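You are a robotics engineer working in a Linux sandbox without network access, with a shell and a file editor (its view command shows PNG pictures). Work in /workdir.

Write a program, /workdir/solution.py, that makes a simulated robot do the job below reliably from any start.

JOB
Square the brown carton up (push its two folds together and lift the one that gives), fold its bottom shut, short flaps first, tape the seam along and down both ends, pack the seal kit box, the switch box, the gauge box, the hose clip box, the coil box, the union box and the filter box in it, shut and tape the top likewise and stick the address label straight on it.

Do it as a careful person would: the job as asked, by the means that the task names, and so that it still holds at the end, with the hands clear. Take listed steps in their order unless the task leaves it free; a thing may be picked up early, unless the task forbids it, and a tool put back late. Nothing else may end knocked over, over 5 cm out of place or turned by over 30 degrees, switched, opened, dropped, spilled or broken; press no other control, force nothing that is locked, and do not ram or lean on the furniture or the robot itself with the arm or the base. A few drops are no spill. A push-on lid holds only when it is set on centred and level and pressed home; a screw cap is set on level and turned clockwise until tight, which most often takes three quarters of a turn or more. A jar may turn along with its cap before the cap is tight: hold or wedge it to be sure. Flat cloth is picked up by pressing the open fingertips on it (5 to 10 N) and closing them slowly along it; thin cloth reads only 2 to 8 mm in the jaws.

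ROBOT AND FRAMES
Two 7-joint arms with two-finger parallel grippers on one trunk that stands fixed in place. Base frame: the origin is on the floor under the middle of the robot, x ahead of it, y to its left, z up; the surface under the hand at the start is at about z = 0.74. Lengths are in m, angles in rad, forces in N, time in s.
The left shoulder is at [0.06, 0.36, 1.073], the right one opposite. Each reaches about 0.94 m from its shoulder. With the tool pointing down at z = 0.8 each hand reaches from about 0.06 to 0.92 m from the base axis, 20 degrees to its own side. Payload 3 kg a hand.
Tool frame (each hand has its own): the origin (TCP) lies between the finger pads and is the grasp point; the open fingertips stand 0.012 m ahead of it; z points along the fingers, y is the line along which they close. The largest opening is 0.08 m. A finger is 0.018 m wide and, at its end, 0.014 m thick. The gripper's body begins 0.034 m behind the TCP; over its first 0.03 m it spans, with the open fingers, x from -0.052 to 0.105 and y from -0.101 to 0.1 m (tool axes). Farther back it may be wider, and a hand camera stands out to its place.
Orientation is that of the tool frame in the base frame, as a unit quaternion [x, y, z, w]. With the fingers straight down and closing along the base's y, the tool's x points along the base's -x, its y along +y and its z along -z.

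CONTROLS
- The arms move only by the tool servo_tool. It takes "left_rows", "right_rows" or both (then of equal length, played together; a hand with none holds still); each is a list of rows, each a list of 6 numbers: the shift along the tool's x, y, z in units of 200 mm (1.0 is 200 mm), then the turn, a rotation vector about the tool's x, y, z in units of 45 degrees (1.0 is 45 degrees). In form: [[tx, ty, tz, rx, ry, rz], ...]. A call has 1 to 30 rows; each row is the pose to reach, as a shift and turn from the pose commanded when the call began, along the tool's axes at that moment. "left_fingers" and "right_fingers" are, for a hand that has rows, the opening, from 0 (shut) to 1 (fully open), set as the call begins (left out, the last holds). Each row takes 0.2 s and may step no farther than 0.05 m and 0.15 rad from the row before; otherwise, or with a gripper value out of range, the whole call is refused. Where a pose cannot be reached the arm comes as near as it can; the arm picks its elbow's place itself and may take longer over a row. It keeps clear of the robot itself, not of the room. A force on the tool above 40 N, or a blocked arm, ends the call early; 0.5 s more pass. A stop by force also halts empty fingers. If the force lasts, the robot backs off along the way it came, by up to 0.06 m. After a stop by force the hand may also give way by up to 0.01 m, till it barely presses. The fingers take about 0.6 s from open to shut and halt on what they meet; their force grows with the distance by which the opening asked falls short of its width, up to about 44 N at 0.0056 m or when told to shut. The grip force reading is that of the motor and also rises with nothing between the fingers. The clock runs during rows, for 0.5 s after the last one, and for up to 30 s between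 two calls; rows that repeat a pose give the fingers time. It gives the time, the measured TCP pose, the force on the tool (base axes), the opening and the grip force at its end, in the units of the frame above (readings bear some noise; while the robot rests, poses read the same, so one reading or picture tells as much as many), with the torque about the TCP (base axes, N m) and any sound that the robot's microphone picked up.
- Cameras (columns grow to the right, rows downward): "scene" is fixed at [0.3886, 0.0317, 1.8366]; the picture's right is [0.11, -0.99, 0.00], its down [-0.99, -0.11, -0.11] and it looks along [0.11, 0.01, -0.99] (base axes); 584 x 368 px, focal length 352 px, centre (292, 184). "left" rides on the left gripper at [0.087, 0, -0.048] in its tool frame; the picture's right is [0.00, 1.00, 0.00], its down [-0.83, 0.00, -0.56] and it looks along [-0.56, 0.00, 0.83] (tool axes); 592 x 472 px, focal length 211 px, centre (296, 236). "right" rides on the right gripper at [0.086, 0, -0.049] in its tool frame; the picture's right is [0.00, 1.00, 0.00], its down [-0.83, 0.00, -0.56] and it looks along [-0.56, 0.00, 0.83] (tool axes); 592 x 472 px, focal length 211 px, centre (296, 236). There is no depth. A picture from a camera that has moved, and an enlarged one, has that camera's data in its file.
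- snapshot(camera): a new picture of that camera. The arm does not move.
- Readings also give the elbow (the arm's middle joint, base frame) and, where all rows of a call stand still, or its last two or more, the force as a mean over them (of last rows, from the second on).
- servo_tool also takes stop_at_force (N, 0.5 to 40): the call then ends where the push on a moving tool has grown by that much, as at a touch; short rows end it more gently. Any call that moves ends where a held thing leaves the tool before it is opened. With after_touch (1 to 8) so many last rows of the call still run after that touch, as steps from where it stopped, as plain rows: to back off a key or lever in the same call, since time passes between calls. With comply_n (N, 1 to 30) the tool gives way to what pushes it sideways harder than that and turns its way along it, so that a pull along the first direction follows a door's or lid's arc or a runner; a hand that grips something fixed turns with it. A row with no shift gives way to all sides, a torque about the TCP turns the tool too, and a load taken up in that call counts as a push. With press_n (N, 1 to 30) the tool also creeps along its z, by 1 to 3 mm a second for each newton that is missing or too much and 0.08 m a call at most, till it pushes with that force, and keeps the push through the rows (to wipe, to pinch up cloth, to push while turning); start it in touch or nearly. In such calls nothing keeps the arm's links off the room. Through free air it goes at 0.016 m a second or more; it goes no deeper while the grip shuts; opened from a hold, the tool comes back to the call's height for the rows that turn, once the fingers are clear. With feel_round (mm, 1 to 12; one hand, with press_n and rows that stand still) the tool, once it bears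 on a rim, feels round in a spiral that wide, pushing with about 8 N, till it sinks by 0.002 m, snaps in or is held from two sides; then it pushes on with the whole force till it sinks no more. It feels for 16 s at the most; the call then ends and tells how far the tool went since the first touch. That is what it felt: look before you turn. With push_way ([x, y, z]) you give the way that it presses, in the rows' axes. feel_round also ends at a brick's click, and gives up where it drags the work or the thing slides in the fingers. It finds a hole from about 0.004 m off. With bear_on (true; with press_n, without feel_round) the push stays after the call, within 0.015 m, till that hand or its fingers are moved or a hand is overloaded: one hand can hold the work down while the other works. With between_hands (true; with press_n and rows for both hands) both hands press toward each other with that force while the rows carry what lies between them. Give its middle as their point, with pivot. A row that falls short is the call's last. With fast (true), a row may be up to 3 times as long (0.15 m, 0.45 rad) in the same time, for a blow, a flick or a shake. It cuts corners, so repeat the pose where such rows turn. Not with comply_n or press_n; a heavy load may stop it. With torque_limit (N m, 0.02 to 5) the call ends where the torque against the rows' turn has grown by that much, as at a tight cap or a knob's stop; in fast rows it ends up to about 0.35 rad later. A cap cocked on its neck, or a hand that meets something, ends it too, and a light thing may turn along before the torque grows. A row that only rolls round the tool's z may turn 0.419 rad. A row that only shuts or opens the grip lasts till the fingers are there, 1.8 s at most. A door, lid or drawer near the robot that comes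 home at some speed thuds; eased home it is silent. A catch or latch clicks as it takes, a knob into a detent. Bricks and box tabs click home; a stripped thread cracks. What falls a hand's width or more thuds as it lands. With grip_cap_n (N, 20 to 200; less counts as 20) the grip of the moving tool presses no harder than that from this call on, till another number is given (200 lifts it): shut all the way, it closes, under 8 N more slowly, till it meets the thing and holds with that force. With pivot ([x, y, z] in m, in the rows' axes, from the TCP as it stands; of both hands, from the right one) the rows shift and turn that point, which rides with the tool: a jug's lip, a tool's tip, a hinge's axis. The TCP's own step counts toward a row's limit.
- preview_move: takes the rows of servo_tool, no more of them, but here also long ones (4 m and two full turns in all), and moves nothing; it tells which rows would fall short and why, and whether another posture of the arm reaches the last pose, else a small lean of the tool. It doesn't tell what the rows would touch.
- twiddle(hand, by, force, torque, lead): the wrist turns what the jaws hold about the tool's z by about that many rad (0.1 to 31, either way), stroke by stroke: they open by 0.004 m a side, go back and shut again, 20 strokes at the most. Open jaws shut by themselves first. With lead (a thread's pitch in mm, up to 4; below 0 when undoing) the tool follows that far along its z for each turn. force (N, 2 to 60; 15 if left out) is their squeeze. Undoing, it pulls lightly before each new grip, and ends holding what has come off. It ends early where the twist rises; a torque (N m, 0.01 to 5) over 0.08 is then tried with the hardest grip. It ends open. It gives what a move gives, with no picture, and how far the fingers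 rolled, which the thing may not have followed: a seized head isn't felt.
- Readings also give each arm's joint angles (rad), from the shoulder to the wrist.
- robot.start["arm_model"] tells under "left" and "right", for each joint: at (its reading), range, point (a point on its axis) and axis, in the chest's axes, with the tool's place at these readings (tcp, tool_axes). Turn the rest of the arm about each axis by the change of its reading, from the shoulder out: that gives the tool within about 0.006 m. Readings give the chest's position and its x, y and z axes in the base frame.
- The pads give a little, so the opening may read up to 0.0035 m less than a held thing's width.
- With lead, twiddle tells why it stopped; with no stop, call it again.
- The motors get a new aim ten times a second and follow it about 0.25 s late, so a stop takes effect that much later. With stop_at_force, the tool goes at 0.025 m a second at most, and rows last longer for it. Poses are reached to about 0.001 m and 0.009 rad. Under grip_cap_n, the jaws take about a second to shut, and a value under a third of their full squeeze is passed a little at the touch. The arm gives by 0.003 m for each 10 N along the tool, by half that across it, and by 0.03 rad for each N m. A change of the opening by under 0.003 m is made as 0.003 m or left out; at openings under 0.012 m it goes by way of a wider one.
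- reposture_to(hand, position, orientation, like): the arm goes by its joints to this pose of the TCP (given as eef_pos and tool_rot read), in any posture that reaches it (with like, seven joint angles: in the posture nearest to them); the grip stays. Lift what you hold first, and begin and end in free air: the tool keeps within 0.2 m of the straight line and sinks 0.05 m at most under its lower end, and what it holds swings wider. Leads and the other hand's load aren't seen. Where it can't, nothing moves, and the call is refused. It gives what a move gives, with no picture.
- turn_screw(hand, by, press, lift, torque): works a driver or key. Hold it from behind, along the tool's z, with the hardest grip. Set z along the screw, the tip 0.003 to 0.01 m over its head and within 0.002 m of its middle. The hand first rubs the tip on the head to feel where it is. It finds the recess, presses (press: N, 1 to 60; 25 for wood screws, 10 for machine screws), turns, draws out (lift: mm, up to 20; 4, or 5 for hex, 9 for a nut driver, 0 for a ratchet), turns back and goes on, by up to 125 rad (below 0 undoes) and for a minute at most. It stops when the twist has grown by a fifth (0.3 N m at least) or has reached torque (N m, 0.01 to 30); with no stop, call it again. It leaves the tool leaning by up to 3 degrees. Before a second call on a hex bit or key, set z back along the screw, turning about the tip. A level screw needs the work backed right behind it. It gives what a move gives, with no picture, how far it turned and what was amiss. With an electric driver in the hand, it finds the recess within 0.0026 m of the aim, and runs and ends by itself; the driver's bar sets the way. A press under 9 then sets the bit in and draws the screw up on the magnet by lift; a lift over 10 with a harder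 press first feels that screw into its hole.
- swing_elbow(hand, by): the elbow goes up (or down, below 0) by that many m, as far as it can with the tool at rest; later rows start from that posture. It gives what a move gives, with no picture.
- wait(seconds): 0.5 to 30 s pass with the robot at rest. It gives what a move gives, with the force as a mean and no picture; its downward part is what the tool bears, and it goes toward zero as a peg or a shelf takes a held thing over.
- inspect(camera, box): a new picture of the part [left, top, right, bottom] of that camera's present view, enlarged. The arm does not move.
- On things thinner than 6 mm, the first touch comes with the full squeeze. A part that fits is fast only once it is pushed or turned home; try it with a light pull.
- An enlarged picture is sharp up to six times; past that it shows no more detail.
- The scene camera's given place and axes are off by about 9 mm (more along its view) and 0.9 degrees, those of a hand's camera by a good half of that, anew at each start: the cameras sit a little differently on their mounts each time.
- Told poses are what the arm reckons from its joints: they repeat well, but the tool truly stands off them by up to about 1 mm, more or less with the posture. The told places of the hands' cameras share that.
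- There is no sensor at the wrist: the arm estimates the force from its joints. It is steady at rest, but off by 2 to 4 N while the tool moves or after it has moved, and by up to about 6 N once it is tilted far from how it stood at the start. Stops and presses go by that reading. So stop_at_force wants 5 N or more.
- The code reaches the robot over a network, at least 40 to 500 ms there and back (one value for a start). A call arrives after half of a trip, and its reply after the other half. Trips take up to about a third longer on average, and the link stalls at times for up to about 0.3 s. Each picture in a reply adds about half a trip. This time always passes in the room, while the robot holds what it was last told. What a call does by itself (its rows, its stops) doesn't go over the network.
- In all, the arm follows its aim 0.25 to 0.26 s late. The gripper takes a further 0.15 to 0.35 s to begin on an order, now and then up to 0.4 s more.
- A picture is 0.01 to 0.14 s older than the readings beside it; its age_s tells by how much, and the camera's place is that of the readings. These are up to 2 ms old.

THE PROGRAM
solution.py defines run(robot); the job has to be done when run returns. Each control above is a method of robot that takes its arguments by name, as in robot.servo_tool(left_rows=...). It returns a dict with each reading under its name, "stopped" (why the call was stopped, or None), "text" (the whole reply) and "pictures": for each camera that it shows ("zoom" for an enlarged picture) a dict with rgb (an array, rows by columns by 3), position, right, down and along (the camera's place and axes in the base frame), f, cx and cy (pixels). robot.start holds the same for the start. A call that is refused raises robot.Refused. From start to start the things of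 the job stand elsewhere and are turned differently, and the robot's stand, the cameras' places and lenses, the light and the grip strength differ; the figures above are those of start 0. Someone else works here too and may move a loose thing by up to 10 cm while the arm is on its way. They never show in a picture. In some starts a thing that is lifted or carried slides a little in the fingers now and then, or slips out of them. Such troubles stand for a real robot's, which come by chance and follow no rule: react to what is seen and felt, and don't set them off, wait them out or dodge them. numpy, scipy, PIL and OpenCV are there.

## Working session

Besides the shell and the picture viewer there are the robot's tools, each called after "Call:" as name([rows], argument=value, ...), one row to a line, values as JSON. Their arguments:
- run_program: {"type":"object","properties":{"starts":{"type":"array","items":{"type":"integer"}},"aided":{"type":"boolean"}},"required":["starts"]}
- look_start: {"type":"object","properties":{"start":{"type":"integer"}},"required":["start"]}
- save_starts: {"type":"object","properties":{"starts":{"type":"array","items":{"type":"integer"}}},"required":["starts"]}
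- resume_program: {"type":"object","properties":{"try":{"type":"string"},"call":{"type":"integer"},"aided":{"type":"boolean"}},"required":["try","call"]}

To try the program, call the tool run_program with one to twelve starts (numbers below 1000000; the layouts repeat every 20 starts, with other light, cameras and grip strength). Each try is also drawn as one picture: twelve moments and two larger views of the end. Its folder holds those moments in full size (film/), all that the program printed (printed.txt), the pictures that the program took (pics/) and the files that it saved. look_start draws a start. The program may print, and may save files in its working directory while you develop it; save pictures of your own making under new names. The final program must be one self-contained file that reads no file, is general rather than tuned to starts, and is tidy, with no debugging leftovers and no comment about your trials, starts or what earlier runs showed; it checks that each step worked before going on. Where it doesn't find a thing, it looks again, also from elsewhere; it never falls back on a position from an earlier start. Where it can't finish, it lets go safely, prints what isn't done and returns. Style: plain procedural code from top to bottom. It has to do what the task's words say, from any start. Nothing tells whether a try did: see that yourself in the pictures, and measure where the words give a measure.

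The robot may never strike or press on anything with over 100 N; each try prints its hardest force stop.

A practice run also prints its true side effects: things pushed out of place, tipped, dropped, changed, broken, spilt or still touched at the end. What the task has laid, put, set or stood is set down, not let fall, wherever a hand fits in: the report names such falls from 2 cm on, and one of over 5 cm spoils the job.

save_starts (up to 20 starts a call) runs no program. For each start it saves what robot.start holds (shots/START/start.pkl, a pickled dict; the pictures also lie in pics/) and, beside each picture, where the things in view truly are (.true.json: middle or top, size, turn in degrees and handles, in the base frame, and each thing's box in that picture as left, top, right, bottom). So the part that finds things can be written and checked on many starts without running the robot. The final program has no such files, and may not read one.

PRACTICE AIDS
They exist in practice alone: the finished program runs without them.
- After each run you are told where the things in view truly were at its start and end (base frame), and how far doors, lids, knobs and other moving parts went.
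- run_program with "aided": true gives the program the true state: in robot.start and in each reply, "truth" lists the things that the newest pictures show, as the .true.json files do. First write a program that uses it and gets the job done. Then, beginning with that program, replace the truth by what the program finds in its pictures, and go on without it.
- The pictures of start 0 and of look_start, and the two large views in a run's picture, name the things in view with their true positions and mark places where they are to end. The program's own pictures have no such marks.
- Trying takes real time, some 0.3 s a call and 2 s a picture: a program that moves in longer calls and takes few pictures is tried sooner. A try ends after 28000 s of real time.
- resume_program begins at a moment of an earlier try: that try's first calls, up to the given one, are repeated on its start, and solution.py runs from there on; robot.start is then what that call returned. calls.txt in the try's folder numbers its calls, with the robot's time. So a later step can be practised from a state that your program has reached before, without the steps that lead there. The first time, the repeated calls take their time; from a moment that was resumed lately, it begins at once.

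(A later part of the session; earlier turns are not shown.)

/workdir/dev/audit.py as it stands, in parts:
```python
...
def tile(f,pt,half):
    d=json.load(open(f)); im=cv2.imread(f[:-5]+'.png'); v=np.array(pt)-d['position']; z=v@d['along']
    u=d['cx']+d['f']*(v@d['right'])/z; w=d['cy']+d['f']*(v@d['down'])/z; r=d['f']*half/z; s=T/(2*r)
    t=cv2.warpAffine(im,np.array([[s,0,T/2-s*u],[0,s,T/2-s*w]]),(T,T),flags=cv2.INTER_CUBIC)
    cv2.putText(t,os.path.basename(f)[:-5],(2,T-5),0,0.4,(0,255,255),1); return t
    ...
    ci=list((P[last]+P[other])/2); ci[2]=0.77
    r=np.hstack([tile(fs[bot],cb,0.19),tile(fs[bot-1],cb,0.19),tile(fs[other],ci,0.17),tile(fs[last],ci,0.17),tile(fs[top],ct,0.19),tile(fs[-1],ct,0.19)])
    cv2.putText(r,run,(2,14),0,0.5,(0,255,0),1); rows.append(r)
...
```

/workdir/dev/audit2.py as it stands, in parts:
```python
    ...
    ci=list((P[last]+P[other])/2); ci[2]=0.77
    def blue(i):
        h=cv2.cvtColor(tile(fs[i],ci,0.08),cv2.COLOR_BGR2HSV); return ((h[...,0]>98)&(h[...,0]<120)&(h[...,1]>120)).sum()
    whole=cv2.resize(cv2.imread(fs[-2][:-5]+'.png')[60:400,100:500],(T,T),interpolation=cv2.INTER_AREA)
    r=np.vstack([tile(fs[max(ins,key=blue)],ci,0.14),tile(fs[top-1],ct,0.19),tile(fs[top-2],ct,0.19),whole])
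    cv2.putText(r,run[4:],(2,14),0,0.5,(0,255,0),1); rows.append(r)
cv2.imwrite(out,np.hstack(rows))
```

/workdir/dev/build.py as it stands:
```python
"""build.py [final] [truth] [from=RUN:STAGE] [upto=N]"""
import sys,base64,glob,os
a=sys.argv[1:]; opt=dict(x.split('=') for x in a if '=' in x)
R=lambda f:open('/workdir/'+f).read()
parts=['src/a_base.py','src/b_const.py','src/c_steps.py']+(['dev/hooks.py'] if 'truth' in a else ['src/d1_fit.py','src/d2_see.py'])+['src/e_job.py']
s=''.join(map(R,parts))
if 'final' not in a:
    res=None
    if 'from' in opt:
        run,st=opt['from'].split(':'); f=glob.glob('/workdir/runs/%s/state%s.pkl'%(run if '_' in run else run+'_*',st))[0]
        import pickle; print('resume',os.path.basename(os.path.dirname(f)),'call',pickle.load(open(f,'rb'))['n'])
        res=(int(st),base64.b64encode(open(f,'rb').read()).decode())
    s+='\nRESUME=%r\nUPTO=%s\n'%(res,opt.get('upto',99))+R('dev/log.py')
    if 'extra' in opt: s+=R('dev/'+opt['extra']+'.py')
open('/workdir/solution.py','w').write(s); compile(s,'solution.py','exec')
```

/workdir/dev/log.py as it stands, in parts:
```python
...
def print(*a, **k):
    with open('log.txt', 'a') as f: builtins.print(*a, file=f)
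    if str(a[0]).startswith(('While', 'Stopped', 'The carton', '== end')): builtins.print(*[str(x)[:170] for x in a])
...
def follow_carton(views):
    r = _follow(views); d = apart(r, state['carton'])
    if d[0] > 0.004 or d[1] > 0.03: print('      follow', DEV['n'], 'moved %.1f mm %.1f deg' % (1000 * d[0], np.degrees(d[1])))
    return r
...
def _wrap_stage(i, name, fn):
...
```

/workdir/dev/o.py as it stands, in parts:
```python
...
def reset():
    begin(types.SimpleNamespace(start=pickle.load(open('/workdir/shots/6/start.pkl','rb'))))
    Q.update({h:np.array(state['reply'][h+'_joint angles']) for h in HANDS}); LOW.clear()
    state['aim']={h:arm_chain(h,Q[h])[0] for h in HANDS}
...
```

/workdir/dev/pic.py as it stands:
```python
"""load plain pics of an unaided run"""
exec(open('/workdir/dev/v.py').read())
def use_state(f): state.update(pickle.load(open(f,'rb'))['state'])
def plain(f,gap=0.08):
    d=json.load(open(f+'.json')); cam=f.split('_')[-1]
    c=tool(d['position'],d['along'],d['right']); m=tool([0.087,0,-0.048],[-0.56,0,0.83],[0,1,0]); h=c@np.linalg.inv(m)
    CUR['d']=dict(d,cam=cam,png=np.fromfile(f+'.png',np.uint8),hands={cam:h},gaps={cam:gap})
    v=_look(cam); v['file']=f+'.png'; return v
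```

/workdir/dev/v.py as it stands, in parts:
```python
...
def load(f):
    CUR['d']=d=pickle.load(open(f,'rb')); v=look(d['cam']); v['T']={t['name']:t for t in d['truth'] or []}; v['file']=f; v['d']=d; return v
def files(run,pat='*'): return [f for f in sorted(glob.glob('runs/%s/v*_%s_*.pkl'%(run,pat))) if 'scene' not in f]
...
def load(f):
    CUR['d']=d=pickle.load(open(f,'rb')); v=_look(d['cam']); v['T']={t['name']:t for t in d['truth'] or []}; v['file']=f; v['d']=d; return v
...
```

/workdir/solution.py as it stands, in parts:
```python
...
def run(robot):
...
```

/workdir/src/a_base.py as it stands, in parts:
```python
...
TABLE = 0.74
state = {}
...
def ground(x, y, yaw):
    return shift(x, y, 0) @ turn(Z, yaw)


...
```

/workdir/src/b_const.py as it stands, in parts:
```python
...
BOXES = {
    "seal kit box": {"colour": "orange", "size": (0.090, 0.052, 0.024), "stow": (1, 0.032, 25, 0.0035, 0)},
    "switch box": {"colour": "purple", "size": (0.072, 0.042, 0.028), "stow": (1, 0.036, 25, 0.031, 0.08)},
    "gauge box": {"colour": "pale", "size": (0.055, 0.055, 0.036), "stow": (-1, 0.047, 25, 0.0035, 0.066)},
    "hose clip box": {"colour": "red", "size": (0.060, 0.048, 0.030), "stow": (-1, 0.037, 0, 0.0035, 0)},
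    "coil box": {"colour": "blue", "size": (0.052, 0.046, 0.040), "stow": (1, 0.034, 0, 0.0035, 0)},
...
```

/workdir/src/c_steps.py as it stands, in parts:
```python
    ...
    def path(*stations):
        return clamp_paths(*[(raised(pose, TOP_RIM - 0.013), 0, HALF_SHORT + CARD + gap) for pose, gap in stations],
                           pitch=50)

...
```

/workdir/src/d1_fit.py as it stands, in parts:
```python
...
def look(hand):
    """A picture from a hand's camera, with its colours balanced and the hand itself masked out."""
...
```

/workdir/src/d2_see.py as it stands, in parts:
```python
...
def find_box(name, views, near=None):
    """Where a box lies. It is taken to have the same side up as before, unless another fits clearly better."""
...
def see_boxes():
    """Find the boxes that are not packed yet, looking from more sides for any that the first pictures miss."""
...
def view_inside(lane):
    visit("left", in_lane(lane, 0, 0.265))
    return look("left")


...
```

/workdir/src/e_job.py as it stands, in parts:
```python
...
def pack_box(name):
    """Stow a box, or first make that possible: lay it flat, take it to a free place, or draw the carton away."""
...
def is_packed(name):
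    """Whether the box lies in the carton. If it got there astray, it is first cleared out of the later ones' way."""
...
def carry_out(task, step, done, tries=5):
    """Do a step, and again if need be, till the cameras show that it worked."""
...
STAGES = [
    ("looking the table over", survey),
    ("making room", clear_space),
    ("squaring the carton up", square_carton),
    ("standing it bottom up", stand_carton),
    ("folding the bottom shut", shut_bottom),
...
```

```bash
cd /workdir && cat > dev/lies2.py <<'E'
exec(open('/workdir/dev/pic.py').read())
from multiprocessing import Pool
cv2.setNumThreads(1)
def one(run):
    out=[]
    sf=[f for f in sorted(glob.glob('runs/%s/state*.pkl'%run)) if 'state0' not in f]
    if not sf: return out
    reset(); use_state(sf[0]); state.setdefault('sizes',{})
    F=files(run); num=lambda f:int(os.path.basename(f)[1:4]); pairs=[]
    for f in [f for f in F if 'seeboxes' in f]:
        if pairs and num(f)-num(pairs[-1][-1])<=3: pairs[-1].append(f)
        else: pairs.append([f])
    for p in [p[:2] for p in pairs if len(p)>1]+[[f] for f in F if 'confirmbox' in f]:
        V=[load(f) for f in p]; T={k:t for v in V for k,t in v['T'].items() if k in BOXES}
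        if len(p)==1:
            if not T: continue
            n=min(T,key=lambda k:np.linalg.norm(V[0]['d']['hands']['left'][:2,3]-T[k]['centre'][:2])); T={n:T[n]}
        for name,t in T.items():
            if t['centre'][1]<-0.08 and t['centre'][0]<0.68: continue
            state['sizes'][name]=BOXES[name]['size']
            b=find_box(name,V,None if len(p)>1 else ground(*t['centre'][:2],t['yaw']))
            out.append((run,num(p[0]),len(p),name,t['tilt'],round(2*(t['centre'][2]-TABLE),3),state['sizes'][name][2],None if b is None else round(1000*np.linalg.norm(b[:2,3]-t['centre'][:2]))))
    return out
if __name__=='__main__':
    runs=['098_start18','104_start18']+[os.path.basename(d) for n in (105,106,107,108,109,110,111,114) for d in glob.glob('runs/%d_*'%n)]
    with Pool(2) as p: R=sum(p.map(one,runs,1),[])
    print(len(R))
    for r in R:
        if 8<r[4]<172 or r[6]!=BOXES[r[3]]['size'][2]: print(r)
E
time OMP_NUM_THREADS=1 python3 dev/lies2.py
```

```text
749
('098_start18', 239, 2, 'gauge box', 90, 0.054, 0.036, 10)
('098_start18', 252, 2, 'gauge box', 90, 0.054, 0.055, 2)
('098_start18', 265, 2, 'gauge box', 90, 0.054, 0.055, 2)
('098_start18', 278, 2, 'gauge box', 90, 0.054, 0.055, 2)
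('098_start18', 291, 2, 'gauge box', 90, 0.054, 0.055, 2)
('098_start18', 244, 1, 'gauge box', 90, 0.054, 0.055, 2)
('098_start18', 257, 1, 'gauge box', 90, 0.054, 0.055, 2)
('098_start18', 270, 1, 'gauge box', 90, 0.054, 0.055, 2)
('098_start18', 283, 1, 'gauge box', 90, 0.054, 0.055, 2)
real	0m42.394s
user	1m21.452s
sys	0m0.734s
```

```bash
cd /workdir && sed -n 100,130p dev/log.py | cut -c1-200; cat > dev/x7.py <<'E'

def _rest():
    for n in list(BOXES)[:3]: del state['boxes'][n]
    state['carton'] = follow_carton([view_inside(-1), look('right')])
    see_boxes(); print('sizes', state['sizes'])
    for name in list(BOXES)[3:]:
        carry_out(f"pack the {name}", lambda: pack_box(name), lambda: is_packed(name), 9)
STAGES[7] = _wrap_stage(7, 'packing', _rest)
E
python3 dev/build.py from=114_start72:7 upto=7 extra=x7
```

```text
        saved = pickle.loads(base64.b64decode(RESUME[1]))
        state.update(saved['state'], robot=robot, reply=robot.start)
        state.setdefault('strays',set())
        state.setdefault('sizes',{n:b['size'] for n,b in BOXES.items()})
        DEV.update(n=saved['n']); DEV['from'] = RESUME[0]
    else:
        _begin(robot)
    DEV['upto'] = UPTO
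_back_off = back_off
def back_off():
    e = __import__('sys').exc_info()[1]
    if e is not None and not isinstance(e, (Failed, GivenUp)): traceback.print_exc(file=__import__('sys').stdout)
    _back_off()
_run = run
def run(robot):
    try: _run(robot)
    except SystemExit: pass
    print('== end: call %d t=%.0f' % (DEV['n'], state['reply']['t']))

def force_on(hand):
    return np.array(state["reply"][hand + "_ft_force"], float)
resume 114_start72 call 186
```

Call:
resume_program(try="113_start72", call=264, aided=true)

```text
start 72: the program ran to its end; ended at 744 s after 101 calls; force stops 0; side effects: none; picture: runs/115_start72/film.png
truly, at the start (base frame, m): brown carton middle [0.673, -0.098, 0.742], turned -83.0 degrees; seal kit box middle [0.482, 0.258, 0.752], turned -90.0 degrees; brown carton inside top [0.629, -0.103, 0.828], turned -83.0 degrees; switch box middle [0.578, 0.32, 0.754], turned -121.0 degrees; gauge box middle [0.542, 0.139, 0.758], turned -127.0 degrees; hose clip box middle [0.675, 0.122, 0.755], turned 163.0 degrees; coil box middle [0.675, 0.215, 0.76], turned 165.0 degrees; union box middle [0.771, 0.207, 0.753], turned 114.0 degrees; filter box middle [0.673, 0.292, 0.759], turned 1.0 degrees; address label middle [0.909, -0.308, 0.815], turned -98.0 degrees; brown carton front bottom flap middle [0.58, -0.109, 0.742], turned to 0.0 degrees (shut 90.0, open 0.0); brown carton left bottom flap middle [0.579, -0.074, 0.749], turned to 0.0 degrees (shut 90.0, open 0.0); brown carton back bottom flap middle [0.6, -0.278, 0.752], turned to 0.0 degrees (shut 90.0, open 0.0); brown carton left wall middle [0.669, -0.063, 0.749], turned to 2.0 degrees (shut 90.0, open 0.0); brown carton right bottom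 flap middle [0.608, -0.312, 0.745], turned to -0.0 degrees (shut 90.0, open 0.0); brown carton back wall middle [0.693, -0.267, 0.752], turned to 178.0 degrees (shut 90.0, open 0.0)
truly, at the end (base frame, m): brown carton middle [0.578, -0.099, 0.792], turned -27.0 degrees; seal kit box middle [0.477, -0.105, 0.759], turned 63.0 degrees; switch box middle [0.475, -0.097, 0.785], turned 62.0 degrees; gauge box middle [0.44, -0.186, 0.765], turned 165.0 degrees; hose clip box middle [0.523, -0.212, 0.759], turned 63.0 degrees; coil box middle [0.551, -0.15, 0.764], turned 63.0 degrees; union box middle [0.553, -0.146, 0.797], turned -117.0 degrees; filter box middle [0.522, -0.203, 0.793], turned -116.0 degrees; address label middle [0.909, -0.308, 0.815], turned -98.0 degrees; brown carton back top flap middle [0.503, -0.255, 0.886], turned to 0.6 degrees (shut 90.0, open 0.0); brown carton front top flap middle [0.579, -0.099, 0.886], turned to -0.6 degrees (shut 90.0, open 0.0); brown carton left top flap middle [0.432, -0.123, 0.882], turned to 0.0 degrees (shut 90.0, open 0.0); brown carton right top flap middle [0.649, -0.232, 0.882], turned to 0.0 degrees (shut 90.0, open 0.0); brown carton back wall middle [0.503, -0.256, 0.793], turned to 91.0 degrees (shut 90.0, open 0.0); brown carton left wall middle [0.432, -0.123, 0.792], turned to 89.0 degrees (shut 90.0, open 0.0); brown carton right wall middle [0.649, -0.233, 0.792], turned to 89.0 degrees (shut 90.0, open 0.0)
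truly, parts that move: brown carton front bottom flap turns from 90 (shut) to 0 (open) degrees: 0 at the start, 0 to 90.3 on the way, 90.1 at the end; brown carton left bottom flap turns from 90 (shut) to 0 (open) degrees: 0 at the start, 0 to 150.3 on the way, 89.8 at the end; brown carton back bottom flap turns from 90 (shut) to 0 (open) degrees: 0 at the start, 0 to 90.3 on the way, 89.9 at the end; brown carton left wall turns from 90 (shut) to 0 (open) degrees: 2 at the start, 2 to 91.1 on the way, 89 at the end; brown carton right bottom flap turns from 90 (shut) to 0 (open) degrees: -0 at the start, -0 to 145.3 on the way, 89.8 at the end; brown carton back wall turns from 90 (shut) to 0 (open) degrees: 178 at the start, 45 to 178 on the way, 91 at the end; brown carton left top flap turns from 90 (shut) to 0 (open) degrees: 0 at the start, 0 to 0 on the way, 0 at the end; brown carton front top flap turns from 90 (shut) to 0 (open) degrees: 0 at the start, -0.6 to 0.5 on the way, -0.6 at the end
== end: call 287 t=743
```

```bash
cd /workdir && python3 dev/build.py final && cp solution.py dev/final_116.py && diff dev/final_112.py solution.py
python3 - <<'E'
src=open('dev/audit.py').read().replace("T=250","T=165")
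a=src.index("    r=np.hstack")
src=src[:a]+'''    def blue(i):
        h=cv2.cvtColor(tile(fs[i],ci,0.08),cv2.COLOR_BGR2HSV); return ((h[...,0]>98)&(h[...,0]<120)&(h[...,1]>120)).sum()
    lit=lambda t:np.clip(t*1.4,0,255).astype('u1')
    whole=cv2.resize(cv2.imread(fs[-2][:-5]+'.png')[60:400,100:500],(T,T),interpolation=cv2.INTER_AREA)
    r=np.vstack([tile(fs[bot],cb,0.19),tile(fs[bot-1],cb,0.19),lit(tile(fs[max(ins,key=blue)],ci,0.14)),lit(tile(fs[last],ci,0.14)),tile(fs[top],ct,0.19),tile(fs[top-1],ct,0.19),whole])
    cv2.putText(r,run[4:],(2,14),0,0.5,(0,255,0),1); rows.append(r)
cv2.imwrite(out,np.hstack(rows))
'''
open('dev/audit3.py','w').write(src)
E
python3 dev/audit3.py /tmp/a.png 113_start7{0,1,3,4,5,6,7,8,9}
```

```text
1266c1266
<         least = max(least, share + 0.15, 0.7)
---
>         least = max(least, share + 0.17 * (size == lies[0]), 0.7)
1269,1270c1269,1270
<             if near is None:
<                 break
---
>         if least > 1:
>             break
```

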